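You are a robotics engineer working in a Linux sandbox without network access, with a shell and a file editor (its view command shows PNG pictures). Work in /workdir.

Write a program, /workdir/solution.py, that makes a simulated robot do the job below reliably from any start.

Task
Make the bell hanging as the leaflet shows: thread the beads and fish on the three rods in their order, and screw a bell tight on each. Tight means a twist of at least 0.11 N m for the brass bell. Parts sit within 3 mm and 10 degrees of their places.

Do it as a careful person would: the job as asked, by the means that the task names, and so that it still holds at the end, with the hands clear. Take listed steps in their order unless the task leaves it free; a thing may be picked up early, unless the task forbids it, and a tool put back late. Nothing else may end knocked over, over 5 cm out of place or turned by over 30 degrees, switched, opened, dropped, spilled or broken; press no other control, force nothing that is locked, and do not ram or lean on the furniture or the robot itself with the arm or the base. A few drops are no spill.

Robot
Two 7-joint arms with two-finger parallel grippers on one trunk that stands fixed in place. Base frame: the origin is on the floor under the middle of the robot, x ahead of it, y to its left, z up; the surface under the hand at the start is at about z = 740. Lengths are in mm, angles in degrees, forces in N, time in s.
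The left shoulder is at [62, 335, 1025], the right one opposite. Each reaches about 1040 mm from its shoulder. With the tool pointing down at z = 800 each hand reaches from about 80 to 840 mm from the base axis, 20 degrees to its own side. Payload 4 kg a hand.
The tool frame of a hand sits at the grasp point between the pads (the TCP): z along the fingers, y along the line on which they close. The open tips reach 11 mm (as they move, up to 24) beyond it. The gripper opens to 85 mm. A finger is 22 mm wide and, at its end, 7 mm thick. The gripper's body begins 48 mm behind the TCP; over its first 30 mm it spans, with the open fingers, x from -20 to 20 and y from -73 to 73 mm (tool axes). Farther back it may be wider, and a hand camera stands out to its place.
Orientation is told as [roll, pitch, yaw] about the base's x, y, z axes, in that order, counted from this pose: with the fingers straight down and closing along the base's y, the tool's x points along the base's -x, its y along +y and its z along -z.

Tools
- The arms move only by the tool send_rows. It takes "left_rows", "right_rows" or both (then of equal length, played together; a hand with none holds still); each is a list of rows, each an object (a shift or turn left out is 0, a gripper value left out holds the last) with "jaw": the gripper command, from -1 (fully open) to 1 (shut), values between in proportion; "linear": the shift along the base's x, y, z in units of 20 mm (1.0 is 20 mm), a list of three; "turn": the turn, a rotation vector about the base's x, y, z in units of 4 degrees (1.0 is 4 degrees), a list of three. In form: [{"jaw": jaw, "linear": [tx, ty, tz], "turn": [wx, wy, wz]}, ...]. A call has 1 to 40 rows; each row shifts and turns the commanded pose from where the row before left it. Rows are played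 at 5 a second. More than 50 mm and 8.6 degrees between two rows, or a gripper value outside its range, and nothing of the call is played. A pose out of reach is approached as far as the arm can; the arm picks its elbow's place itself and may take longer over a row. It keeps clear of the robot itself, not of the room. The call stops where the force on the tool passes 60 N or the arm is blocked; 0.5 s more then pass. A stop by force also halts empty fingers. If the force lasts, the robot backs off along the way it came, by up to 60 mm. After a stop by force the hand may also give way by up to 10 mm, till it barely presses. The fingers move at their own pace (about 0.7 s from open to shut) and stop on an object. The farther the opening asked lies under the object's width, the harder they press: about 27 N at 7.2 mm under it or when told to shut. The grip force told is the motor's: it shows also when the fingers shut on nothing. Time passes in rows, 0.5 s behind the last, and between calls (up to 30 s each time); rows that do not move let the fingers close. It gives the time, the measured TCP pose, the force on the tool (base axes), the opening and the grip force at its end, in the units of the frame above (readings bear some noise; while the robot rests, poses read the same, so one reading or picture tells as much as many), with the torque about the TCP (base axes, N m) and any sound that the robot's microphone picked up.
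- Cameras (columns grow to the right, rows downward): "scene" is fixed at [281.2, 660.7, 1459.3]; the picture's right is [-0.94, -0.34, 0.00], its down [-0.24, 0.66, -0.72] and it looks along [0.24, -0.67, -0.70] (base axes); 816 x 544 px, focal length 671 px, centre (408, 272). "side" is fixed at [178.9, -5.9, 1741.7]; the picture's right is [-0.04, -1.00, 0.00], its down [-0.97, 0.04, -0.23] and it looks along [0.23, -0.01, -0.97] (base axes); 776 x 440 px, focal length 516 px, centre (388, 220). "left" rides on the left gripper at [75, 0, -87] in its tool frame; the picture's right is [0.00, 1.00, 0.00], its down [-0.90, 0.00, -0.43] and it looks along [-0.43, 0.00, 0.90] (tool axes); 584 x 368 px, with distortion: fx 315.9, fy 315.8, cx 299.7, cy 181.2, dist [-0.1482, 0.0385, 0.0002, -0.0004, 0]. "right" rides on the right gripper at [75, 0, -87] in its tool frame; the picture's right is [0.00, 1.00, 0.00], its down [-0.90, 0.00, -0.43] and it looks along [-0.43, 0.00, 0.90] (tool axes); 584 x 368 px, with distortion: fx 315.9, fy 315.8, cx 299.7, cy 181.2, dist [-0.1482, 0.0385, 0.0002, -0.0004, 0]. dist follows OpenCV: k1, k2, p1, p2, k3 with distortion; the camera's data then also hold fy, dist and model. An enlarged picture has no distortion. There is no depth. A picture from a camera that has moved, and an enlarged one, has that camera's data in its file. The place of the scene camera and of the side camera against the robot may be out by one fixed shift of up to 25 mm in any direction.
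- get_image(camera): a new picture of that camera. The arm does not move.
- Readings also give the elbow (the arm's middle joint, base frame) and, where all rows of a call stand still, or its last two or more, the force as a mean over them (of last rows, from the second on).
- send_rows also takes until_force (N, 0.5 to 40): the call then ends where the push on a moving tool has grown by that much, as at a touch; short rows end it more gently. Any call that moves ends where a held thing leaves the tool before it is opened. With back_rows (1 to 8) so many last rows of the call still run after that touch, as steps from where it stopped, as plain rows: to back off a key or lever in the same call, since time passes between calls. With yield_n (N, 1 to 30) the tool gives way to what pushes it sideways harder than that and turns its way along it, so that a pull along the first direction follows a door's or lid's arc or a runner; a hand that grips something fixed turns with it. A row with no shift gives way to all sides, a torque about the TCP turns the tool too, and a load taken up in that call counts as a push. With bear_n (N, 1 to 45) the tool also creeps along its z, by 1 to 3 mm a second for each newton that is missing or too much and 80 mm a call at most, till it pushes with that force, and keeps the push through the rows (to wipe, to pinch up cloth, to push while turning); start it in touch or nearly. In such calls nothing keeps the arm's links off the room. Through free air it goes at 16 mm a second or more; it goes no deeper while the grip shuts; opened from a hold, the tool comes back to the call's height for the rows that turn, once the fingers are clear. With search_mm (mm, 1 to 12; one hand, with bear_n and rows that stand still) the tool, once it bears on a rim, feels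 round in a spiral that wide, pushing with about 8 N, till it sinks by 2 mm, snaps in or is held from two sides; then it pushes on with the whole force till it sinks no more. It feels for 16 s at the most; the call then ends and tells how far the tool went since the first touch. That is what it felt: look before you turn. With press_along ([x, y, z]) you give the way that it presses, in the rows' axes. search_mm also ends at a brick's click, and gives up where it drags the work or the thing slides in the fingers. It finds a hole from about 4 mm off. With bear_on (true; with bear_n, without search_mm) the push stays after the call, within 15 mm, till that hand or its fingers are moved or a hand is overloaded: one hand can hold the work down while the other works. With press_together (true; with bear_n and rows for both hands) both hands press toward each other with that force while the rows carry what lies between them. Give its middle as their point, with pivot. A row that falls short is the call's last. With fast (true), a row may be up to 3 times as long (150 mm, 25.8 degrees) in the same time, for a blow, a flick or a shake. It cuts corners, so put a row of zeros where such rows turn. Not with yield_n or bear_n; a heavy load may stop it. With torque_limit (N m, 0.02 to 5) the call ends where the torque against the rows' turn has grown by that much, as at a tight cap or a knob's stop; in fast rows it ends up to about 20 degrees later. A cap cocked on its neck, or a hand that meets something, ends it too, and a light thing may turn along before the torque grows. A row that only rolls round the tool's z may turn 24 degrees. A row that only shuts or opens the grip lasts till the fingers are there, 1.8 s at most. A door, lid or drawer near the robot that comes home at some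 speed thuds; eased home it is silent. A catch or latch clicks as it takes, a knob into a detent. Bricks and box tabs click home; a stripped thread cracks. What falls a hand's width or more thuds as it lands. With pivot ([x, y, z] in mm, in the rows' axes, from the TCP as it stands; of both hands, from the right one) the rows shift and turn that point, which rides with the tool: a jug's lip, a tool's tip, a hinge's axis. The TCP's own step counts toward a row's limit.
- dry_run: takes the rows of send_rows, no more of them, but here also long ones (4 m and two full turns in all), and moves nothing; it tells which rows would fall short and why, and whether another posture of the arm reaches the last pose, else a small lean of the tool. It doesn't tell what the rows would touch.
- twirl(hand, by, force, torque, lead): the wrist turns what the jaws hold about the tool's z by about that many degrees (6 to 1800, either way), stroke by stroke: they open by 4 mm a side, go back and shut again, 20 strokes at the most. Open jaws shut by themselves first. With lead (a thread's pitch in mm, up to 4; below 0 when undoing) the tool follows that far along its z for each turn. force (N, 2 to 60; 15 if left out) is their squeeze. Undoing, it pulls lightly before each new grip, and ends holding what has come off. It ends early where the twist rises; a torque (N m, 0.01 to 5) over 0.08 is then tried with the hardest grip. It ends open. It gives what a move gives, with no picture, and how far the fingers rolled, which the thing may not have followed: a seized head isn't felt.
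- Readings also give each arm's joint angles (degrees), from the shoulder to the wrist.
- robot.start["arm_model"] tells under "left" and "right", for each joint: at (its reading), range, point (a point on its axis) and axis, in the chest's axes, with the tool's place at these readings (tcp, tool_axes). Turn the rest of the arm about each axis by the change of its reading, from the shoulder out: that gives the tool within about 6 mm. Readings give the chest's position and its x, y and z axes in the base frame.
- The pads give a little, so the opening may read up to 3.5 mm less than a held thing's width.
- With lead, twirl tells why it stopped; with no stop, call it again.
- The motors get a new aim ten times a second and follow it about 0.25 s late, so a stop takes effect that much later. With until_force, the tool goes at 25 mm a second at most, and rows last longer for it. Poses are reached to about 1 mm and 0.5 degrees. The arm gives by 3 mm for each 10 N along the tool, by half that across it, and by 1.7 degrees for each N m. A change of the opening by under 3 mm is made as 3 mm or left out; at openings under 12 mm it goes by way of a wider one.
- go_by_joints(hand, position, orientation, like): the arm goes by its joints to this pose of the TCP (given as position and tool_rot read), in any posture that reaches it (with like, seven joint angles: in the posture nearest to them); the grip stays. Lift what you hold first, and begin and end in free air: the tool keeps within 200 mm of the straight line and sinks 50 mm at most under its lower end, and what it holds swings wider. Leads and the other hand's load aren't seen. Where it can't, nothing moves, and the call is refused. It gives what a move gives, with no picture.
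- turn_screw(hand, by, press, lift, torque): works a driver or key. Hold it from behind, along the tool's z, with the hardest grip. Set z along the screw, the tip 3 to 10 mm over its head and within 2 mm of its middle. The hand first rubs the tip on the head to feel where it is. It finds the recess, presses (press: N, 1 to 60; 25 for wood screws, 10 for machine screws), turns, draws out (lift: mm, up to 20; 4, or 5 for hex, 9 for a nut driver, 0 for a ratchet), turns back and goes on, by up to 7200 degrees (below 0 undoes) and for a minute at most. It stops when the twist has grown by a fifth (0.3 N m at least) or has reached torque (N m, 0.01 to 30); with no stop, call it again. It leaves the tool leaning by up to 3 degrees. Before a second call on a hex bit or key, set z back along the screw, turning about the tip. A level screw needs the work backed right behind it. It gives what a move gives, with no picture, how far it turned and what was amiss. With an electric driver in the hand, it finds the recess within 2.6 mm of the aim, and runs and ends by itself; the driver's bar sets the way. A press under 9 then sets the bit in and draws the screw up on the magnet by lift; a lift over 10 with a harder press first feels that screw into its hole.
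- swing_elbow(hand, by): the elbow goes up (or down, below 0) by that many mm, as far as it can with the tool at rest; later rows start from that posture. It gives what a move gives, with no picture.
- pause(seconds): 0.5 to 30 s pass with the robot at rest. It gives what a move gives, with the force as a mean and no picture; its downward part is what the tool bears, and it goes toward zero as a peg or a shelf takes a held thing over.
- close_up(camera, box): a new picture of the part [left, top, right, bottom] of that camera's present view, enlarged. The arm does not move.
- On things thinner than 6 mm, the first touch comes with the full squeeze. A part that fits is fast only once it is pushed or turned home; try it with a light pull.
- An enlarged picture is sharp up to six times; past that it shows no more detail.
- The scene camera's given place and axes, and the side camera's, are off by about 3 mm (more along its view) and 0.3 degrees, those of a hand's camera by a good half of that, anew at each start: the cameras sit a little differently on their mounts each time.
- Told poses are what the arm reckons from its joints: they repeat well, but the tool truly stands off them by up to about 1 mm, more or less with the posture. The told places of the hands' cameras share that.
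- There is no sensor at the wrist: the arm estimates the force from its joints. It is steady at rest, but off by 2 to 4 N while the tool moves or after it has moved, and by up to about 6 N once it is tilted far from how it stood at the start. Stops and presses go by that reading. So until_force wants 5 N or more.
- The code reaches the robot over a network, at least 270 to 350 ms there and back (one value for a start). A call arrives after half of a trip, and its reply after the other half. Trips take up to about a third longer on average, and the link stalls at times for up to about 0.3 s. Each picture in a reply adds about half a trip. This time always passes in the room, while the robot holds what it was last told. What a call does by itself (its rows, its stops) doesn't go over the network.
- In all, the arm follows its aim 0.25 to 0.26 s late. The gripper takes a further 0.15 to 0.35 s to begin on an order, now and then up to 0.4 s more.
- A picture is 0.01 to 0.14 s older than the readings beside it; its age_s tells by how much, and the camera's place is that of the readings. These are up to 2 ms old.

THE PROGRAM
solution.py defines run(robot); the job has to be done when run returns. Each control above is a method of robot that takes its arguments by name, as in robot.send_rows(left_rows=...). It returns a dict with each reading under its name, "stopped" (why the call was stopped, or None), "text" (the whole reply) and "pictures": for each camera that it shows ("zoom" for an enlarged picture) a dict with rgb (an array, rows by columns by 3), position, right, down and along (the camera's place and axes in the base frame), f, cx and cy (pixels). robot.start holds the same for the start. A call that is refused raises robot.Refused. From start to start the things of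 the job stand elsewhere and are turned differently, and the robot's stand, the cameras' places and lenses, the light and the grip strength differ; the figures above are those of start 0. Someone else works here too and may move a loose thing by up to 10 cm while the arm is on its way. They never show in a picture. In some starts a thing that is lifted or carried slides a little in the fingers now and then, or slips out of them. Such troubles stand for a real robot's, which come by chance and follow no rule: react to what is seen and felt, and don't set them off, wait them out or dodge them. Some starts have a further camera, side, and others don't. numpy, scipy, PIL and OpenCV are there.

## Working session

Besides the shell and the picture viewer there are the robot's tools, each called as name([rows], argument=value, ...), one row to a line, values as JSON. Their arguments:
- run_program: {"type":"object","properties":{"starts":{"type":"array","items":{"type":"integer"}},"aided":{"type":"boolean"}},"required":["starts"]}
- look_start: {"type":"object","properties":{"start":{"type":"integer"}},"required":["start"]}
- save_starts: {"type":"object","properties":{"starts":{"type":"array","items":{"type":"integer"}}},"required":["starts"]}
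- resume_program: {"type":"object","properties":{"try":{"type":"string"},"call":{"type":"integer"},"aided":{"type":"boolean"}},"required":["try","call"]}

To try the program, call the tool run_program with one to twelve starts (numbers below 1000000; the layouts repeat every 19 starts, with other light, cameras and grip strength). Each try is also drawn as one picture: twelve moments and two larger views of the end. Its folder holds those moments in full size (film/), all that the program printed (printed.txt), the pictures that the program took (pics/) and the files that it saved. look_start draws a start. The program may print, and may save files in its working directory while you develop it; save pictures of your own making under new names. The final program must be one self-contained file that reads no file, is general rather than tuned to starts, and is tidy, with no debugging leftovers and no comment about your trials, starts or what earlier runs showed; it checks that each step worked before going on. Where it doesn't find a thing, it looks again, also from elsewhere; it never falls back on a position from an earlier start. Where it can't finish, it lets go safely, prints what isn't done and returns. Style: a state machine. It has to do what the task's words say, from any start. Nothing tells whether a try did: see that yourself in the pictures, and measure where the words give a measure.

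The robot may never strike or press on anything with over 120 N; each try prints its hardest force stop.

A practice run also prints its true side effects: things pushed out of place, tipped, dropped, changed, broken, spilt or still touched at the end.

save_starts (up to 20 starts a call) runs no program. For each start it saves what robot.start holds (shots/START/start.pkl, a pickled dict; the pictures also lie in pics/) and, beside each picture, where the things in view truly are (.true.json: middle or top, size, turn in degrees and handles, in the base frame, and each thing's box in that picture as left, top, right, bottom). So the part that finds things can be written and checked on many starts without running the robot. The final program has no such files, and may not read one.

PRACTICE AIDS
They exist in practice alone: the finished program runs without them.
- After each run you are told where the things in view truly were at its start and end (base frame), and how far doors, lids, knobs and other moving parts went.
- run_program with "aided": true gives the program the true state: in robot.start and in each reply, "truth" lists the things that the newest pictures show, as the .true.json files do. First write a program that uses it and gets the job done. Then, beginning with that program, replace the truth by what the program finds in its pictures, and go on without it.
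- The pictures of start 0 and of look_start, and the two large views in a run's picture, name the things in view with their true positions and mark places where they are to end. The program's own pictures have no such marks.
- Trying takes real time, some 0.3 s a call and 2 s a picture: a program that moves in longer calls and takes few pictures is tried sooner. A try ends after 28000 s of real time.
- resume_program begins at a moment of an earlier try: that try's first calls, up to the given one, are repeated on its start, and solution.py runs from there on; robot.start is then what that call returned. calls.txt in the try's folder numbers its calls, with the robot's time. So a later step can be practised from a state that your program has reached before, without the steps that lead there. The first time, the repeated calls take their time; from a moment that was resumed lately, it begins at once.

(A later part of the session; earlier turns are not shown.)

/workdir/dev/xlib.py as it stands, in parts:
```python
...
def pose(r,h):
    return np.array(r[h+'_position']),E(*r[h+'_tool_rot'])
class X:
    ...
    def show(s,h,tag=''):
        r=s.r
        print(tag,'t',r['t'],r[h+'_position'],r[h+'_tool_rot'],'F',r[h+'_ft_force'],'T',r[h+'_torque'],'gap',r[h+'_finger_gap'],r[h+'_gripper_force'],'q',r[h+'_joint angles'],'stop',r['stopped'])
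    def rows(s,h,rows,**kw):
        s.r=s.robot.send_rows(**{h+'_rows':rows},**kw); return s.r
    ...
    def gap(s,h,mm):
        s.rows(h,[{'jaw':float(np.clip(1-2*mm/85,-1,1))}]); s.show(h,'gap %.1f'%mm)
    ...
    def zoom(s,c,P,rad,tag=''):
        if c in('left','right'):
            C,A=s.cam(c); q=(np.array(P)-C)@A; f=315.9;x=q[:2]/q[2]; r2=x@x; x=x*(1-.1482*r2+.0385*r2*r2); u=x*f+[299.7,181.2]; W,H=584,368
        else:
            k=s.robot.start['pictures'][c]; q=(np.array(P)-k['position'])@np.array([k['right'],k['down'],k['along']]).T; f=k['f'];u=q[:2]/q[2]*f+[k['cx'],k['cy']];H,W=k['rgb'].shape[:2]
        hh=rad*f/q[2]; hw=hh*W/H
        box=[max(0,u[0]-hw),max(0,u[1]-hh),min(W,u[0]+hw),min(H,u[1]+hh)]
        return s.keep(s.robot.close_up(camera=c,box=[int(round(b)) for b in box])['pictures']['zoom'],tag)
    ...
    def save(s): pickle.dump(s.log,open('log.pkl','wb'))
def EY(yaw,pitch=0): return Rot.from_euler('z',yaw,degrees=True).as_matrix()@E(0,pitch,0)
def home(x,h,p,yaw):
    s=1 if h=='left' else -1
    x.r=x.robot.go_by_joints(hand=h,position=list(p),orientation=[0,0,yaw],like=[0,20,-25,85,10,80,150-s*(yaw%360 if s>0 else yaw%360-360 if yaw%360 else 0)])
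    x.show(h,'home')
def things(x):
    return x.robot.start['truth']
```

View /workdir/view/a.png

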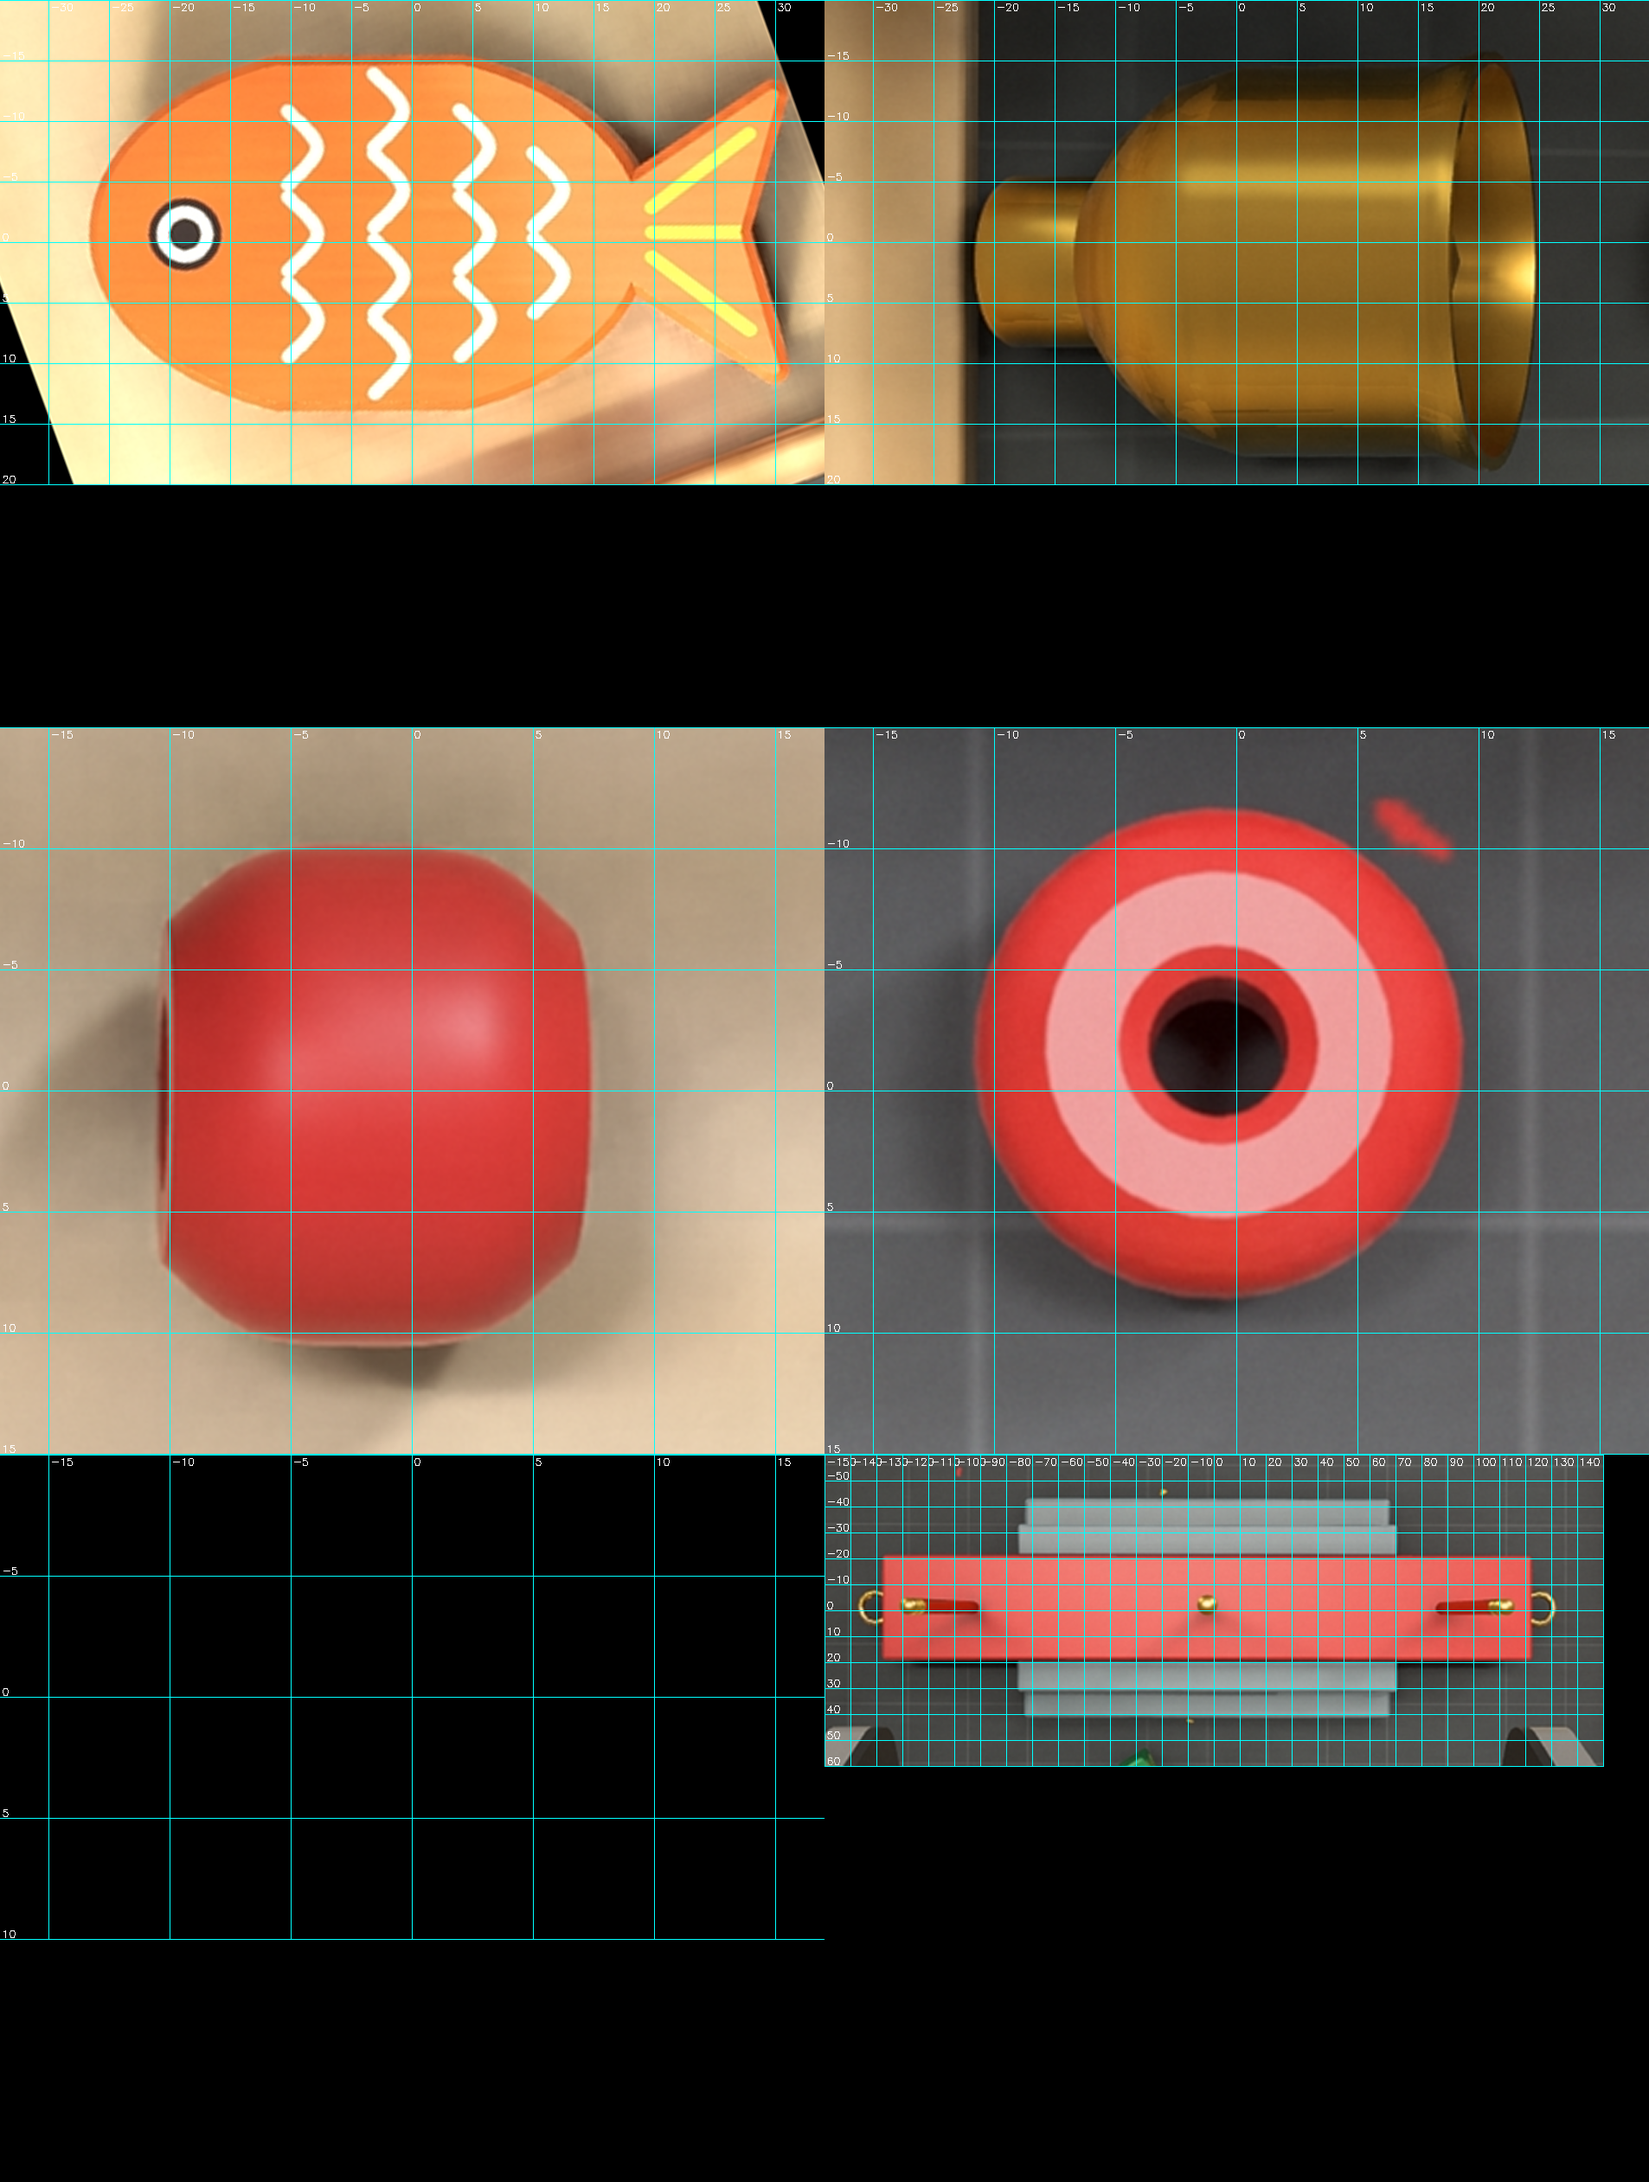

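```bash
cd /workdir; cat >> dev/xlib.py <<'E'
def tip(g): return 11+57.15*np.sqrt(1-((g/2-5)/57.15)**2)-43.3
class Arm:
    def __init__(s,x,h): s.x=x;s.h=h;s.sync()
    def sync(s): s.p,s.R=pose(s.x.r,s.h)
    def now(s): return pose(s.x.r,s.h)
    def go(s,p,R=None,step=40,tag='',hold=0,quiet=False,**kw):
        R=s.R if R is None else R; p=np.array(p,float)
        d=p-s.p; w=Rot.from_matrix(R@s.R.T).as_rotvec(degrees=True)
        n=int(max(1,np.ceil(np.linalg.norm(d)/step),np.ceil(np.linalg.norm(w)/8)))
        s.x.rows(s.h,[{'linear':list(d/n/20),'turn':list(w/n/4)}]*n+[{'linear':[0,0,0]}]*hold,**kw)
        s.p,s.R=p,R
        if s.x.r['stopped'] or kw.get('bear_n'): s.sync()
        if not quiet: s.x.show(s.h,tag+' ->'+str(np.round(p,1)))
    def fine(s,p,R,tag=''):
        p=np.array(p,float); s.go(p,R,tag=tag)
        for i in range(4):
            q,Q=s.now(); e=p-q
            if np.abs(e).max()<.25: break
            s.go(s.p+e,R,tag='  fine')
E
cat > dev/e3.py <<'E'
def run(robot):
    x=X(robot)
    try: go(x,robot)
    finally: x.save()
def go(x,robot):
    T=things(x); h='right'
    home(x,'left',[400,330,1050],180); home(x,'right',[400,-230,1000],-90)
    a=Arm(x,h)
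    rod=np.array([500,-80,848.])
    def truth():
        r=robot.get_image(camera='side'); print([(t['name'],t['centre'],t['yaw'],t['tilt']) for t in r['truth'] if abs(t['centre'][0]-500)<30 and abs(t['centre'][1])<120])
    def pick(P,yaw,op,tipz,w,tag):
        x.gap(h,op)
        a.go([P[0],P[1],930],EY(yaw)); z=748+tipz+tip(w)
        a.fine([P[0],P[1],z+60],EY(yaw)); x.zoom(h,P,35,tag+' hover')
        a.fine([P[0],P[1],z],EY(yaw)); x.zoom(h,P,30,tag+' open'); x.gap(h,0); x.zoom(h,P,30,tag+' shut')
        a.go([P[0],P[1],940]); x.show(h)
        return z-748
    def place(off,yaw,depth,c,tag):
        a.go([rod[0],rod[1],940],EY(yaw))
        a.fine([rod[0],rod[1],rod[2]+off+25],EY(yaw)); x.zoom(h,a.now()[0]-[0,0,off],38,tag+' above')
        a.fine([rod[0],rod[1],rod[2]+off+2],EY(yaw)); x.zoom(h,a.now()[0]-[0,0,c],28,tag+' near')
        a.go(a.p-[0,0,10],step=1.5,until_force=8,tag='in'); print(x.r['text'][:200])
        a.go(a.p-[0,0,depth-8],step=5,until_force=10,tag='down')
        x.zoom(h,a.now()[0]-[0,0,c],28,tag+' down')
    off=pick([353,-147,756.5],-90,40,1.5,20.6,'red'); place(off,-90,68,off-8,'red'); x.gap(h,35); print(x.r['text']); a.go(a.p+[0,0,110]); truth()
    ph=np.radians(-27); P=np.array([359-5.75*np.cos(ph),12-5.75*np.sin(ph),762.5])
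    off=pick(P,-27,34,8,14,'fish'); place(off,-90,53,off-14,'fish'); x.gap(h,30); a.go(a.p+[0,0,110]); truth()
    off=pick([406,-217,756.5],-90,40,1.5,20.6,'yellow'); place(off,-90,24,off-8,'yellow'); x.gap(h,35); a.go(a.p+[0,0,80]); truth()
    off=pick([401,-147,768],-90,54,18,33,'bell')
    a.go([rod[0],rod[1],940],EY(-90))
    a.fine([rod[0],rod[1],rod[2]+off+25],EY(-90)); x.zoom(h,a.now()[0]-[0,0,off],38,'bell above')
    a.fine([rod[0],rod[1],rod[2]+off+2],EY(-90)); x.zoom(h,a.now()[0]-[0,0,20],30,'bell near')
    a.go(a.p-[0,0,10],step=1,until_force=6,tag='in'); print(x.r['text'])
    x.zoom('scene',rod,50,'bell on')
    truth()
    for i in range(3):
        x.r=robot.twirl(hand=h,by=720,lead=0.8,torque=0.15); print(x.r['text']); x.show(h)
        x.zoom('scene',rod,50,'bell on'); truth()
        if x.r['stopped']: break
E
cat dev/xlib.py dev/e3.py > solution.py
```

```text
(no output)
```

run_program(starts=[0], aided=true)

```text
start 0: the program ran to its end; ended at 198 s after 135 calls; force stops 0; side effects: none; picture: runs/005_start0/film.png
truly, at the start (base frame, mm): red barrel bead middle [353.0, -147.0, 756.0], turned -17.0 degrees; green fish middle [466.0, 285.0, 762.0], turned -152.0 degrees; yellow barrel bead middle [554.0, 112.0, 756.0], turned 0.0 degrees; yellow barrel bead middle [406.0, -217.0, 756.0], turned 138.0 degrees; orange fish middle [532.0, 342.0, 762.0], turned -52.0 degrees; white barrel bead middle [485.0, -190.0, 756.0], turned -90.0 degrees; blue fish middle [619.0, -42.0, 762.0], turned -36.0 degrees; red barrel bead middle [527.0, 272.0, 756.0], turned -75.0 degrees; red barrel bead middle [308.0, -305.0, 756.0], turned -56.0 degrees; green fish middle [359.0, 12.0, 762.0], turned -27.0 degrees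; yellow barrel bead middle [616.0, 142.0, 756.0], turned 62.0 degrees; brass bell middle [401.0, -147.0, 768.0], turned 86.0 degrees; brass bell middle [483.0, -239.0, 768.0], turned 32.0 degrees; brass bell middle [330.0, -209.0, 768.0], turned 36.0 degrees; bell peg strip middle [465.0, -280.0, 757.0], turned -90.0 degrees; hanging bar middle [500.0, 10.0, 825.0], turned -90.0 degrees
truly, at the end (base frame, mm): red barrel bead middle [349.0, -148.0, 756.0], turned -23.0 degrees; green fish middle [466.0, 285.0, 762.0], turned -152.0 degrees; yellow barrel bead middle [554.0, 112.0, 756.0], turned 0.0 degrees; yellow barrel bead middle [500.0, -79.0, 814.0], turned 155.0 degrees; orange fish middle [532.0, 342.0, 762.0], turned -52.0 degrees; white barrel bead middle [485.0, -190.0, 756.0], turned -90.0 degrees; blue fish middle [630.0, -22.0, 755.0], turned -15.0 degrees; red barrel bead middle [527.0, 272.0, 756.0], turned -75.0 degrees; red barrel bead middle [308.0, -305.0, 756.0], turned -56.0 degrees; green fish middle [501.0, -85.0, 791.0], turned -76.0 degrees; yellow barrel bead middle [616.0, 142.0, 756.0], turned 62.0 degrees; brass bell middle [654.0, -81.0, 755.0], turned -28.0 degrees; brass bell middle [483.0, -239.0, 768.0], turned 32.0 degrees; brass bell middle [330.0, -209.0, 768.0], turned 36.0 degrees; hanging bar middle [500.0, 11.0, 825.0], turned -90.0 degrees; bar holder middle [500.0, 10.0, 758.0], turned -90.0 degrees
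): the force on the tool changed by as much as was asked; the commanded pose now lies on the row's line, as far along as the tool got
t: 171.0
left_position: [399.7, 329.7, 1049.8]
left_tool_rot: [0.1, 0.0, 180.0]
left_ft_force: [-1.3, 0.2, -1.0]
left_torque: [-0.1, -0.15, -0.01]
left_finger_gap: 85.1
left_gripper_force: 0.1
left_joint angles: [-21.9, 6.2, -24.1, 99.9, 2.5, 74.5, -2.7]
left_elbow: [98.0, 352.0, 1443.0]
right_position: [500.5, -79.9, 887.7]
right_tool_rot: [-0.1, -0.1, -89.9]
right_ft_force: [1.7, 0.2, -1.0]
right_torque: [-0.07, 0.23, 0.09]
right_finger_gap: 28.8
right_gripper_force: 27.0
right_joint angles: [13.9, 38.3, -25.9, 86.8, 18.4, 59.3, 45.6]
right_elbow: [312.1, -274.0, 1357.0]
right joints allow a turn about the tool's z of: [280.0, -160.0]
chest position: [0.1, 0.1, 1024.8]
chest axes: [[1.0, 0.0, 0.0], [0.0, 1.0, 0.0], [0.0, 0.0, 1.0]]
stopped in row 9 (right hand): the force on the tool changed by as much as was asked; the commanded pose now lies on the row's line, as far along as the tool got
[('yellow barrel bead', [500.0, -80.0, 814.0], 146.0, 0), ('green fish', [500.0, -85.0, 791.0], -90.0, 0), ('brass bell', [502.0, -85.0, 862.0], 62.0, 68), ('hanging bar', [500.0, 11.0, 825.0], -90.0, 0), ('bar holder', [500.0, 10.0, 758.0], -90.0, 0)]
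t: 196.6
left_position: [399.7, 329.7, 1049.8]
left_tool_rot: [0.1, 0.0, 180.0]
left_ft_force: [-1.0, -0.1, -0.7]
left_mean force: [-1.1, -0.07, -0.73]
left_torque: [-0.05, -0.15, 0.0]
left_finger_gap: 85.1
left_gripper_force: 0.1
left_joint angles: [-21.9, 6.2, -24.1, 99.9, 2.5, 74.5, -2.7]
left_elbow: [98.0, 352.0, 1443.0]
right_position: [500.1, -79.6, 885.5]
right_tool_rot: [0.2, 0.1, -170.3]
right_ft_force: [-1.1, 1.3, -1.2]
right_mean force: [-0.98, 1.04, -1.25]
right_torque: [-0.39, -0.22, 0.08]
right_finger_gap: 0.0
right_gripper_force: 15.3
right_joint angles: [27.0, 35.6, -4.3, 87.8, 3.2, 56.7, -22.5]
right_elbow: [280.1, -224.0, 1366.8]
chest position: [0.1, 0.1, 1024.8]
chest axes: [[1.0, 0.0, 0.0], [0.0, 1.0, 0.0], [0.0, 0.0, 1.0]]
fingers rolled: 260.0
strokes: 2
stopped: the grip shut on nothing
 t 196.6 [500.1, -79.6, 885.5] [0.2, 0.1, -170.3] F [-1.1, 1.3, -1.2] T [-0.39, -0.22, 0.08] gap 0.0 15.3 q [27.0, 35.6, -4.3, 87.8, 3.2, 56.7, -22.5] stop the grip shut on nothing
[('yellow barrel bead', [500.0, -79.0, 814.0], 155.0, 0), ('green fish', [501.0, -85.0, 791.0], -76.0, 0), ('hanging bar', [500.0, 11.0, 825.0], -90.0, 0), ('bar holder', [500.0, 10.0, 758.0], -90.0, 0)]
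```

```bash
cd /workdir; grep -E "^( |gap|in|down|home|\[|stopped)" runs/005_start0/printed.txt | sed 's/ q \[.*\] stop/ stop/' | cut -c1-210
```

```text
home t 8.4 [399.6, 329.7, 1049.7] [0.1, 0.0, -180.0] F [-3.8, -0.7, -0.3] T [0.1, -0.51, -0.04] gap 85.1 0.0 stop None
home t 12.9 [400.1, -230.2, 999.8] [0.1, 0.0, -90.2] F [0.4, 0.6, -1.1] T [-0.24, 0.01, 0.06] gap 85.1 0.1 stop None
gap 40.0 t 14.8 [400.1, -230.1, 999.7] [0.1, 0.0, -90.2] F [0.6, 0.8, -1.1] T [-0.27, 0.04, 0.06] gap 40.0 0.0 stop None
 ->[ 353. -147.  930.] t 16.5 [352.8, -146.3, 929.8] [0.0, 0.0, -89.6] F [-0.7, 0.7, -0.6] T [-0.18, -0.11, 0.18] gap 40.0 0.0 stop None
 ->[ 353.  -147.   834.1] t 18.2 [352.5, -146.7, 834.0] [-0.1, 0.0, -89.6] F [-0.1, 0.8, -1.0] T [-0.33, 0.01, 0.08] gap 40.0 0.1 stop None
  fine ->[ 353.5 -147.3  834.2] t 19.4 [352.8, -146.7, 834.4] [0.0, 0.1, -89.7] F [0.1, 0.6, -0.8] T [-0.31, 0.04, 0.07] gap 40.0 0.0 stop None
  fine ->[ 353.7 -147.6  833.9] t 20.5 [353.2, -147.8, 834.2] [0.0, 0.1, -89.7] F [0.0, 1.6, -0.2] T [-0.46, -0.01, 0.06] gap 40.0 0.1 stop None
  fine ->[ 353.5 -146.8  833.8] t 21.6 [353.8, -146.4, 834.2] [0.0, 0.1, -89.7] F [-0.3, 2.5, -1.9] T [-0.56, -0.04, -0.03] gap 40.0 0.0 stop None
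  fine ->[ 352.7 -147.4  833.7] t 22.7 [352.8, -146.9, 834.3] [0.0, 0.1, -89.7] F [0.0, 1.3, -0.8] T [-0.41, 0.0, 0.0] gap 40.0 0.0 stop None
 ->[ 353.  -147.   774.1] t 24.6 [353.7, -147.1, 776.6] [0.5, 0.1, -89.6] F [-1.7, 1.0, 6.1] T [-0.42, -0.37, 0.1] gap 43.6 1.0 stop None
  fine ->[ 352.3 -146.9  771.6] t 25.7 [353.5, -146.2, 775.7] [0.8, 0.0, -89.7] F [-1.1, -1.2, 10.9] T [-0.22, -0.49, 0.08] gap 43.6 1.8 stop None
  fine ->[ 351.8 -147.7  770. ] t 26.8 [353.6, -146.4, 775.5] [1.0, 0.1, -89.6] F [-1.8, 0.1, 13.1] T [-0.12, -0.54, 0.1] gap 43.6 2.3 stop None
  fine ->[ 351.2 -148.3  768.6] t 27.9 [353.1, -146.8, 774.0] [1.2, 0.1, -89.6] F [-1.7, 0.0, 14.3] T [-0.12, -0.53, 0.11] gap 44.0 2.5 stop None
gap 0.0 t 30.8 [354.2, -146.8, 774.5] [0.8, 0.3, -89.9] F [1.1, 0.8, 14.2] T [-0.26, -0.36, 0.14] gap 39.6 15.9 stop None
 ->[ 353. -147.  940.] t 32.6 [351.7, -147.7, 835.9] [0.0, -0.1, -90.0] F [-1.4, 0.6, -1.8] T [-0.13, -0.29, -0.01] gap 20.9 1.3 stop stopped in row 3 (right hand): the held thing left the tool; the commanded p
 t 32.6 [351.7, -147.7, 835.9] [0.0, -0.1, -90.0] F [-1.4, 0.6, -1.8] T [-0.13, -0.29, -0.01] gap 20.9 1.3 stop stopped in row 3 (right hand): the held thing left the tool; the commanded pose is now the measure
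 ->[500. -80. 940.] t 34.5 [500.0, -80.4, 940.0] [-0.3, -0.1, -90.0] F [-0.3, 0.9, -0.5] T [-0.24, -0.12, 0.19] gap 0.0 21.6 stop None
 ->[500.  -80.  899.1] t 35.8 [499.9, -80.5, 899.3] [-0.1, 0.0, -90.0] F [-1.2, 0.2, -0.9] T [-0.06, -0.14, 0.18] gap 0.0 22.0 stop None
  fine ->[500.1 -79.5 898.9] t 36.9 [500.5, -79.4, 899.2] [-0.1, 0.0, -90.0] F [-2.4, -0.5, -1.8] T [-0.03, -0.34, 0.06] gap 0.0 22.2 stop None
  fine ->[499.6 -80.1 898.8] t 38.0 [499.9, -80.9, 899.6] [-0.1, 0.0, -90.0] F [-0.7, 1.1, -1.1] T [-0.24, -0.12, 0.09] gap 0.0 21.8 stop None
  fine ->[499.7 -79.2 898.3] t 39.1 [499.2, -79.5, 898.2] [-0.1, -0.1, -90.0] F [-1.8, 1.1, -1.9] T [-0.22, -0.27, 0.05] gap 0.0 22.2 stop None
  fine ->[500.5 -79.7 899.2] t 40.2 [500.5, -79.0, 899.4] [-0.1, 0.0, -90.0] F [-0.3, 1.7, -1.9] T [-0.32, -0.05, 0.04] gap 0.0 21.6 stop None
 ->[500.  -80.  876.1] t 41.9 [500.1, -80.0, 876.0] [-0.1, -0.1, -90.0] F [-2.5, 1.3, -1.6] T [-0.11, -0.37, -0.03] gap 0.0 21.8 stop None
in ->[500.  -80.  866.1] t 45.2 [500.0, -79.9, 871.4] [-0.1, 0.0, -90.0] F [-2.5, 0.2, -2.1] T [0.01, -0.36, 0.06] gap 0.0 22.1 stop stopped in row 7 (right hand): the force on the tool changed by as much as wa
down ->[500.  -79.9 811.4] t 46.7 [500.2, -79.8, 871.4] [-0.1, 0.0, -90.0] F [-1.5, 0.8, 1.6] T [-0.17, -0.15, 0.09] gap 0.0 21.6 stop stopped in row 3 (right hand): the force on the tool changed by as much as 
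gap 35.0 t 49.0 [500.2, -79.8, 871.3] [-0.1, 0.0, -90.0] F [-1.1, 1.0, 0.0] T [-0.17, -0.17, 0.09] gap 34.8 0.0 stop None
 ->[500.2 -79.8 981.4] t 50.5 [500.1, -80.4, 982.0] [0.0, 0.0, -90.0] F [-0.7, 0.8, -3.9] T [-0.02, -0.13, -0.06] gap 34.8 0.2 stop None
[('hanging bar', [500.0, 10.0, 825.0], -90.0, 0), ('bar holder', [500.0, 10.0, 758.0], -90.0, 0)]
gap 34.0 t 52.2 [500.0, -80.0, 981.2] [-0.1, 0.0, -90.0] F [-2.0, 0.7, -3.0] T [0.0, -0.34, -0.08] gap 34.8 0.0 stop None
 ->[353.9  14.6 930. ] t 54.7 [352.9, 14.1, 929.2] [0.0, -0.1, -26.8] F [-0.9, 0.5, -1.1] T [-0.13, -0.12, 0.1] gap 34.8 0.1 stop None
 ->[353.9  14.6 840.8] t 56.5 [353.5, 14.4, 840.8] [0.0, 0.0, -27.0] F [-0.6, 1.5, 0.1] T [-0.22, -0.18, 0.12] gap 34.8 0.1 stop None
  fine ->[354.3  14.8 840.8] t 57.7 [354.5, 14.5, 840.9] [0.1, 0.0, -27.0] F [-2.9, 0.8, -2.8] T [-0.12, -0.55, 0.13] gap 34.8 0.1 stop None
  fine ->[353.6  14.9 840.7] t 58.8 [353.4, 13.9, 840.7] [0.1, 0.0, -27.0] F [-0.7, -0.7, -2.7] T [0.09, -0.23, 0.18] gap 34.8 0.1 stop None
  fine ->[354.1  15.6 840.9] t 59.9 [354.3, 15.4, 840.8] [0.1, 0.0, -27.0] F [1.1, -0.6, -0.5] T [0.08, 0.0, 0.23] gap 34.8 0.2 stop None
  fine ->[353.7  14.9 840.9] t 61.1 [353.5, 14.0, 840.8] [0.1, 0.0, -27.0] F [1.9, -0.6, -2.4] T [0.01, 0.03, 0.24] gap 34.8 0.0 stop None
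 ->[353.9  14.6 780.8] t 63.1 [353.1, 14.6, 780.3] [0.0, 0.0, -27.0] F [-0.9, 1.0, -1.3] T [-0.2, -0.23, 0.03] gap 34.8 0.0 stop None
  fine ->[354.7  14.6 781.3] t 64.2 [354.6, 14.0, 780.8] [0.1, 0.0, -27.0] F [-1.7, 0.5, -2.1] T [-0.09, -0.31, -0.01] gap 34.8 0.1 stop None
  fine ->[353.9  15.2 781.3] t 65.4 [354.1, 14.8, 781.7] [0.1, 0.0, -27.0] F [-0.5, 2.7, -0.5] T [-0.41, -0.22, 0.0] gap 34.8 0.1 stop None
  fine ->[353.7  15.  780.5] t 66.6 [353.4, 14.6, 780.2] [0.0, 0.0, -27.0] F [-1.9, 0.6, -1.9] T [-0.03, -0.46, 0.04] gap 34.8 0.1 stop None
  fine ->[354.2  15.1 781.1] t 67.7 [353.6, 14.7, 780.5] [0.1, 0.0, -27.0] F [-1.6, 0.5, -1.9] T [-0.03, -0.43, 0.03] gap 34.8 0.2 stop None
gap 0.0 t 69.9 [353.6, 14.6, 781.0] [0.1, 0.0, -27.0] F [-0.6, -1.1, -1.2] T [0.14, -0.27, 0.11] gap 14.1 26.8 stop None
 ->[353.9  14.6 940. ] t 72.2 [353.9, 14.1, 940.1] [0.1, 0.0, -27.0] F [0.0, 1.3, -0.6] T [-0.09, -0.09, 0.04] gap 14.1 27.0 stop None
 t 72.2 [353.9, 14.1, 940.1] [0.1, 0.0, -27.0] F [0.0, 1.3, -0.6] T [-0.09, -0.09, 0.04] gap 14.1 27.0 stop None
 ->[500. -80. 940.] t 74.8 [500.6, -80.8, 939.5] [0.3, 0.1, -90.0] F [0.6, -0.1, -1.3] T [-0.14, 0.07, 0.16] gap 14.1 26.3 stop None
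 ->[500.  -80.  905.8] t 76.0 [499.6, -80.3, 905.6] [0.2, 0.1, -89.9] F [-2.2, 0.4, -1.4] T [0.0, -0.39, -0.04] gap 14.1 26.6 stop None
  fine ->[500.4 -79.7 906. ] t 77.2 [500.3, -80.0, 905.1] [0.2, 0.1, -89.9] F [-0.8, 0.5, -1.8] T [0.01, -0.19, 0.01] gap 14.1 26.9 stop None
  fine ->[500.1 -79.7 906.7] t 78.3 [500.8, -80.0, 906.4] [0.2, 0.1, -89.9] F [0.1, -0.3, -2.4] T [0.15, -0.05, -0.03] gap 14.1 27.1 stop None
  fine ->[499.3 -79.7 906.2] t 79.5 [499.5, -80.5, 906.1] [0.2, 0.1, -89.9] F [0.3, -0.2, -1.1] T [0.16, -0.02, -0.05] gap 14.1 26.7 stop None
  fine ->[499.8 -79.2 905.9] t 80.6 [500.0, -79.3, 905.4] [0.1, 0.1, -89.9] F [-1.0, 0.8, -0.8] T [-0.09, -0.28, -0.04] gap 14.1 26.7 stop None
 ->[500.  -80.  882.8] t 82.3 [499.4, -79.3, 882.8] [0.2, 0.1, -89.9] F [1.5, 1.2, -1.7] T [-0.32, 0.25, 0.08] gap 14.1 26.7 stop None
  fine ->[500.6 -80.7 882.8] t 83.4 [501.0, -81.3, 882.6] [0.2, 0.1, -89.9] F [-0.4, 1.5, -0.9] T [-0.3, -0.03, 0.06] gap 14.1 26.8 stop None
  fine ->[499.6 -79.4 883. ] t 84.6 [499.3, -79.4, 882.5] [0.2, 0.1, -89.9] F [1.3, -1.2, -2.4] T [0.04, 0.13, -0.04] gap 14.1 26.8 stop None
  fine ->[500.3 -80.  883.4] t 85.6 [500.6, -80.3, 882.5] [0.2, 0.1, -89.9] F [-1.7, -1.7, -2.7] T [0.08, -0.29, -0.05] gap 14.1 26.5 stop None
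  fine ->[499.7 -79.7 883.7] t 86.8 [500.4, -80.2, 883.6] [0.2, 0.1, -89.9] F [-0.9, -0.4, -1.9] T [-0.07, -0.21, -0.04] gap 14.1 26.5 stop None
in ->[499.7 -79.7 873.7] t 89.8 [500.1, -79.9, 873.1] [0.1, 0.1, -89.9] F [-1.7, 0.7, -0.6] T [-0.23, -0.2, 0.04] gap 14.1 26.9 stop None
down ->[499.7 -79.7 828.7] t 92.5 [499.7, -79.8, 828.0] [0.1, 0.1, -89.9] F [-1.0, 1.9, -0.8] T [-0.42, -0.33, 0.05] gap 14.1 26.8 stop None
gap 30.0 t 94.8 [500.1, -79.5, 828.6] [0.2, 0.1, -89.9] F [-1.0, 2.0, -0.7] T [-0.43, -0.32, 0.04] gap 30.4 0.0 stop None
 ->[499.7 -79.7 938.7] t 96.3 [499.5, -80.3, 938.9] [0.2, 0.2, -89.9] F [-0.5, -0.5, -1.7] T [-0.15, -0.07, 0.13] gap 30.4 0.2 stop None
[('green fish', [500.0, -86.0, 791.0], -89.0, 0), ('hanging bar', [500.0, 10.0, 825.0], -90.0, 0), ('bar holder', [500.0, 10.0, 758.0], -90.0, 0)]
gap 40.0 t 98.3 [499.4, -79.8, 938.3] [0.2, 0.1, -89.9] F [-1.0, -0.9, -1.4] T [-0.07, -0.12, 0.14] gap 40.5 0.1 stop None
 ->[ 406. -217.  930.] t 100.3 [405.6, -217.1, 930.1] [0.3, 0.2, -89.9] F [-0.4, 1.2, -0.7] T [-0.29, -0.15, 0.09] gap 40.5 0.1 stop None
 ->[ 406.  -217.   834.1] t 101.8 [405.9, -217.8, 833.8] [0.1, 0.1, -89.9] F [0.5, 1.9, 1.0] T [-0.5, 0.11, 0.23] gap 40.5 0.1 stop None
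  fine ->[ 406.1 -216.2  834.4] t 102.9 [406.7, -216.2, 834.1] [0.2, 0.1, -89.9] F [-1.8, 1.2, -1.9] T [-0.38, -0.25, 0.17] gap 40.5 0.0 stop None
  fine ->[ 405.4 -217.   834.4] t 104.0 [406.2, -217.6, 834.0] [0.2, 0.1, -89.9] F [-1.9, 2.6, -3.5] T [-0.51, -0.28, 0.11] gap 40.5 0.0 stop None
  fine ->[ 405.2 -216.4  834.5] t 105.2 [405.8, -216.6, 834.1] [0.2, 0.1, -89.9] F [-1.6, 2.0, -2.1] T [-0.47, -0.23, 0.11] gap 40.5 0.1 stop None
  fine ->[ 405.4 -216.8  834.5] t 106.2 [405.8, -216.6, 834.1] [0.2, 0.1, -89.9] F [-1.5, 1.9, -2.0] T [-0.46, -0.23, 0.1] gap 40.5 0.0 stop None
 ->[ 406.  -217.   774.1] t 108.3 [405.7, -217.3, 773.4] [0.1, 0.1, -89.9] F [-0.2, 0.8, -1.5] T [-0.27, -0.16, 0.08] gap 40.5 0.0 stop None
  fine ->[ 406.3 -216.7  774.8] t 109.4 [406.4, -217.3, 775.1] [0.2, 0.1, -89.9] F [-2.5, -0.7, -3.2] T [-0.11, -0.48, 0.12] gap 40.5 0.1 stop None
  fine ->[ 405.9 -216.4  773.8] t 110.5 [406.2, -217.2, 774.0] [0.2, 0.1, -89.9] F [-1.5, -0.7, -0.6] T [-0.11, -0.41, 0.07] gap 40.5 0.1 stop None
gap 0.0 t 112.6 [406.2, -217.2, 774.1] [0.2, 0.1, -89.9] F [-1.6, -0.9, -0.6] T [-0.09, -0.42, 0.08] gap 21.1 26.8 stop None
 ->[ 406. -217.  940.] t 115.1 [405.7, -217.6, 940.7] [0.2, 0.1, -89.9] F [-1.4, 0.3, -3.3] T [-0.16, -0.07, -0.13] gap 21.1 26.6 stop None
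 t 115.1 [405.7, -217.6, 940.7] [0.2, 0.1, -89.9] F [-1.4, 0.3, -3.3] T [-0.16, -0.07, -0.13] gap 21.1 26.6 stop None
 ->[500. -80. 940.] t 117.1 [500.2, -80.1, 939.8] [0.2, 0.0, -89.9] F [-0.2, -1.4, -1.1] T [0.11, -0.14, 0.04] gap 21.1 26.6 stop None
 ->[500.  -80.  899.1] t 118.4 [500.0, -80.2, 899.2] [0.2, 0.1, -89.9] F [-1.5, 2.1, -0.5] T [-0.38, -0.3, 0.14] gap 21.1 26.9 stop None
 ->[500.  -80.  876.1] t 120.1 [500.5, -80.0, 875.3] [0.2, 0.1, -89.9] F [-1.2, -1.3, -1.3] T [0.07, -0.23, -0.05] gap 21.1 26.6 stop None
  fine ->[499.5 -80.  876.9] t 121.2 [500.4, -80.4, 877.1] [0.2, 0.1, -89.9] F [-2.6, -1.4, -0.9] T [0.08, -0.44, -0.04] gap 21.1 27.0 stop None
  fine ->[499.1 -79.6 875.9] t 122.3 [499.1, -79.6, 875.9] [0.2, 0.1, -89.9] F [-1.5, 0.1, -0.8] T [-0.19, -0.2, -0.02] gap 21.1 26.8 stop None
  fine ->[500.  -80.  876.1] t 123.6 [500.6, -80.7, 876.1] [0.2, 0.1, -89.9] F [-1.7, 0.8, -1.9] T [-0.26, -0.24, 0.01] gap 21.1 26.4 stop None
  fine ->[499.4 -79.3 876.1] t 124.7 [500.0, -79.2, 876.0] [0.2, 0.1, -89.9] F [-0.1, 0.0, -2.2] T [-0.15, -0.05, 0.0] gap 21.1 26.4 stop None
in ->[499.4 -79.3 866.1] t 127.7 [500.2, -80.0, 870.8] [0.1, 0.1, -89.9] F [1.1, 1.3, -1.8] T [-0.35, 0.08, 0.01] gap 21.1 27.0 stop stopped in row 7 (right hand): the force on the tool changed by as much as wa
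down ->[500.2 -80.  854.8] t 129.6 [499.6, -79.4, 855.0] [0.2, 0.1, -89.9] F [-1.8, 0.3, -1.7] T [-0.15, -0.2, -0.07] gap 21.1 27.0 stop None
gap 35.0 t 131.7 [499.6, -79.5, 855.2] [0.2, 0.1, -89.9] F [-1.7, 0.4, -1.7] T [-0.15, -0.18, -0.07] gap 35.2 0.0 stop None
 ->[500.2 -80.  934.8] t 133.0 [499.4, -80.1, 935.1] [0.2, 0.1, -89.9] F [0.4, -0.2, -1.5] T [-0.12, -0.08, 0.05] gap 35.2 0.1 stop None
[('yellow barrel bead', [500.0, -80.0, 814.0], 146.0, 0), ('green fish', [500.0, -85.0, 791.0], -90.0, 0), ('hanging bar', [500.0, 11.0, 825.0], -90.0, 0), ('bar holder', [500.0, 10.0, 758.0], -90.0, 0)]
gap 54.0 t 135.1 [499.3, -79.8, 935.0] [0.2, 0.1, -89.9] F [0.4, 1.5, -0.9] T [-0.32, -0.12, 0.02] gap 53.9 0.1 stop None
 ->[ 401. -147.  930.] t 136.8 [399.9, -146.5, 930.5] [0.1, 0.0, -90.0] F [-0.2, 0.5, -1.4] T [-0.27, -0.03, -0.04] gap 53.9 0.0 stop None
 ->[ 401.  -147.   849.7] t 138.3 [400.5, -146.2, 849.3] [-0.1, -0.1, -89.9] F [-1.7, 1.4, -1.6] T [-0.34, -0.34, 0.18] gap 53.9 0.1 stop None
  fine ->[ 401.5 -147.8  850.1] t 139.4 [401.0, -147.3, 850.0] [0.0, -0.1, -89.9] F [-2.8, 0.6, -2.2] T [-0.27, -0.48, 0.16] gap 53.9 0.1 stop None
  fine ->[ 401.5 -147.5  849.7] t 140.5 [400.9, -147.3, 850.0] [0.0, -0.1, -89.9] F [-2.6, 0.5, -2.1] T [-0.26, -0.45, 0.16] gap 53.9 0.1 stop None
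  fine ->[ 401.6 -147.2  849.4] t 141.7 [400.9, -147.3, 850.0] [0.0, -0.1, -89.9] F [-2.8, 0.6, -2.1] T [-0.28, -0.47, 0.17] gap 53.9 0.0 stop None
  fine ->[ 401.7 -146.9  849.1] t 142.8 [400.4, -146.3, 850.0] [0.0, -0.1, -89.9] F [-2.1, 0.6, -1.0] T [-0.24, -0.35, 0.14] gap 53.9 0.2 stop None
 ->[ 401.  -147.   789.7] t 144.7 [399.7, -146.9, 789.6] [-0.1, -0.1, -90.0] F [-0.3, 1.7, -0.6] T [-0.42, -0.18, 0.14] gap 53.9 0.2 stop None
  fine ->[ 402.3 -147.1  789.8] t 145.7 [401.4, -147.0, 790.3] [0.0, -0.1, -89.9] F [-0.1, 0.5, -1.1] T [-0.29, -0.12, 0.09] gap 53.9 0.1 stop None
  fine ->[ 401.9 -147.1  789.1] t 146.8 [401.4, -147.2, 789.0] [0.0, -0.1, -89.9] F [0.3, 0.2, 0.0] T [-0.23, -0.14, 0.05] gap 53.9 0.0 stop None
  fine ->[ 401.5 -146.9  789.8] t 147.9 [401.2, -145.9, 790.3] [0.0, -0.1, -89.9] F [0.3, -0.4, 1.2] T [-0.12, -0.16, 0.07] gap 53.9 0.1 stop None
  fine ->[ 401.3 -148.   789.2] t 149.2 [400.4, -147.6, 789.4] [0.0, -0.1, -90.0] F [0.6, 0.0, -1.2] T [-0.22, 0.01, 0.02] gap 53.9 0.1 stop None
gap 0.0 t 152.1 [400.2, -147.4, 789.6] [-0.1, -0.1, -89.9] F [0.4, -0.8, -0.9] T [-0.23, 0.03, -0.01] gap 28.8 26.7 stop None
 ->[ 401. -147.  940.] t 154.4 [400.0, -146.6, 940.3] [0.0, -0.1, -89.9] F [-0.9, 0.0, -3.5] T [-0.2, -0.29, 0.12] gap 28.8 26.8 stop None
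 t 154.4 [400.0, -146.6, 940.3] [0.0, -0.1, -89.9] F [-0.9, 0.0, -3.5] T [-0.2, -0.29, 0.12] gap 28.8 26.8 stop None
 ->[500. -80. 940.] t 155.9 [499.3, -79.9, 939.5] [-0.2, -0.2, -89.9] F [-1.5, 0.6, -3.6] T [-0.22, -0.34, 0.07] gap 28.8 26.4 stop None
 ->[500.  -80.  914.7] t 157.1 [499.2, -79.7, 915.6] [0.0, -0.1, -89.9] F [0.0, -1.0, -1.0] T [0.1, -0.02, 0.17] gap 28.8 27.0 stop None
  fine ->[500.8 -80.3 913.8] t 158.1 [500.0, -79.6, 913.9] [-0.1, -0.1, -89.9] F [-1.3, -0.8, -2.0] T [0.03, -0.19, 0.22] gap 28.8 27.0 stop None
  fine ->[500.8 -80.7 914.5] t 159.2 [500.3, -80.8, 915.2] [-0.1, -0.1, -89.9] F [-0.1, -2.0, -2.2] T [0.18, -0.05, 0.19] gap 28.8 26.6 stop None
  fine ->[500.5 -79.9 914. ] t 160.4 [499.9, -79.7, 914.9] [-0.1, -0.1, -89.9] F [-1.1, 0.5, -1.7] T [-0.15, -0.25, 0.16] gap 28.8 26.9 stop None
  fine ->[500.6 -80.2 913.8] t 161.5 [499.9, -79.8, 914.8] [-0.1, -0.1, -89.9] F [-1.3, 0.4, -1.6] T [-0.13, -0.27, 0.16] gap 28.8 26.7 stop None
 ->[500.  -80.  891.7] t 163.2 [499.2, -80.1, 892.5] [-0.1, -0.1, -89.9] F [-1.2, 0.4, -2.6] T [-0.09, -0.23, 0.09] gap 28.8 27.6 stop None
  fine ->[500.8 -79.9 890.9] t 164.3 [499.9, -79.7, 890.9] [-0.1, -0.1, -89.9] F [-2.3, 0.6, -0.7] T [-0.12, -0.34, 0.07] gap 28.8 26.6 stop None
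  fine ->[500.9 -80.2 891.6] t 165.4 [499.6, -79.7, 892.3] [-0.1, -0.1, -89.9] F [-2.0, 0.4, -1.4] T [-0.04, -0.31, 0.08] gap 28.8 26.8 stop None
  fine ->[501.3 -80.5 891. ] t 166.6 [500.2, -80.7, 891.8] [-0.1, -0.1, -89.9] F [-1.1, 1.5, -0.4] T [-0.21, -0.12, 0.11] gap 28.8 27.2 stop None
  fine ->[501.1 -79.8 890.9] t 167.7 [500.8, -79.3, 891.8] [-0.1, -0.1, -89.9] F [-0.4, 0.7, -1.0] T [-0.14, -0.09, 0.03] gap 28.8 27.0 stop None
in ->[501.1 -79.8 880.9] t 171.0 [500.5, -79.9, 887.7] [-0.1, -0.1, -89.9] F [1.7, 0.2, -1.0] T [-0.07, 0.23, 0.09] gap 28.8 27.0 stop stopped in row 9 (right hand): the force on the tool changed by as much as 
stopped in row 9 (right hand): the force on the tool changed by as much as was asked; the commanded pose now lies on the row's line, as far along as the tool got
[('yellow barrel bead', [500.0, -80.0, 814.0], 146.0, 0), ('green fish', [500.0, -85.0, 791.0], -90.0, 0), ('brass bell', [502.0, -85.0, 862.0], 62.0, 68), ('hanging bar', [500.0, 11.0, 825.0], -90.0, 0), ('bar
stopped: the grip shut on nothing
 t 196.6 [500.1, -79.6, 885.5] [0.2, 0.1, -170.3] F [-1.1, 1.3, -1.2] T [-0.39, -0.22, 0.08] gap 0.0 15.3 stop the grip shut on nothing
[('yellow barrel bead', [500.0, -79.0, 814.0], 155.0, 0), ('green fish', [501.0, -85.0, 791.0], -76.0, 0), ('hanging bar', [500.0, 11.0, 825.0], -90.0, 0), ('bar holder', [500.0, 10.0, 758.0], -90.0, 0)]
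```

```bash
cd /workdir; python3 - <<'E'
import pickle,cv2,numpy as np
L=pickle.load(open('runs/005_start0/log.pkl','rb'))
ims=[]
for p in L:
    i=cv2.resize(p['rgb'][...,::-1],(400,255),interpolation=cv2.INTER_AREA); cv2.putText(i,p['tag'],(5,20),0,.6,(0,255,255),2); ims.append(i)
while len(ims)%4: ims.append(ims[0]*0)
cv2.imwrite('view/a.png',np.vstack([np.hstack(ims[i:i+4]) for i in range(0,len(ims),4)]))
E
```

```text
(no output)
```

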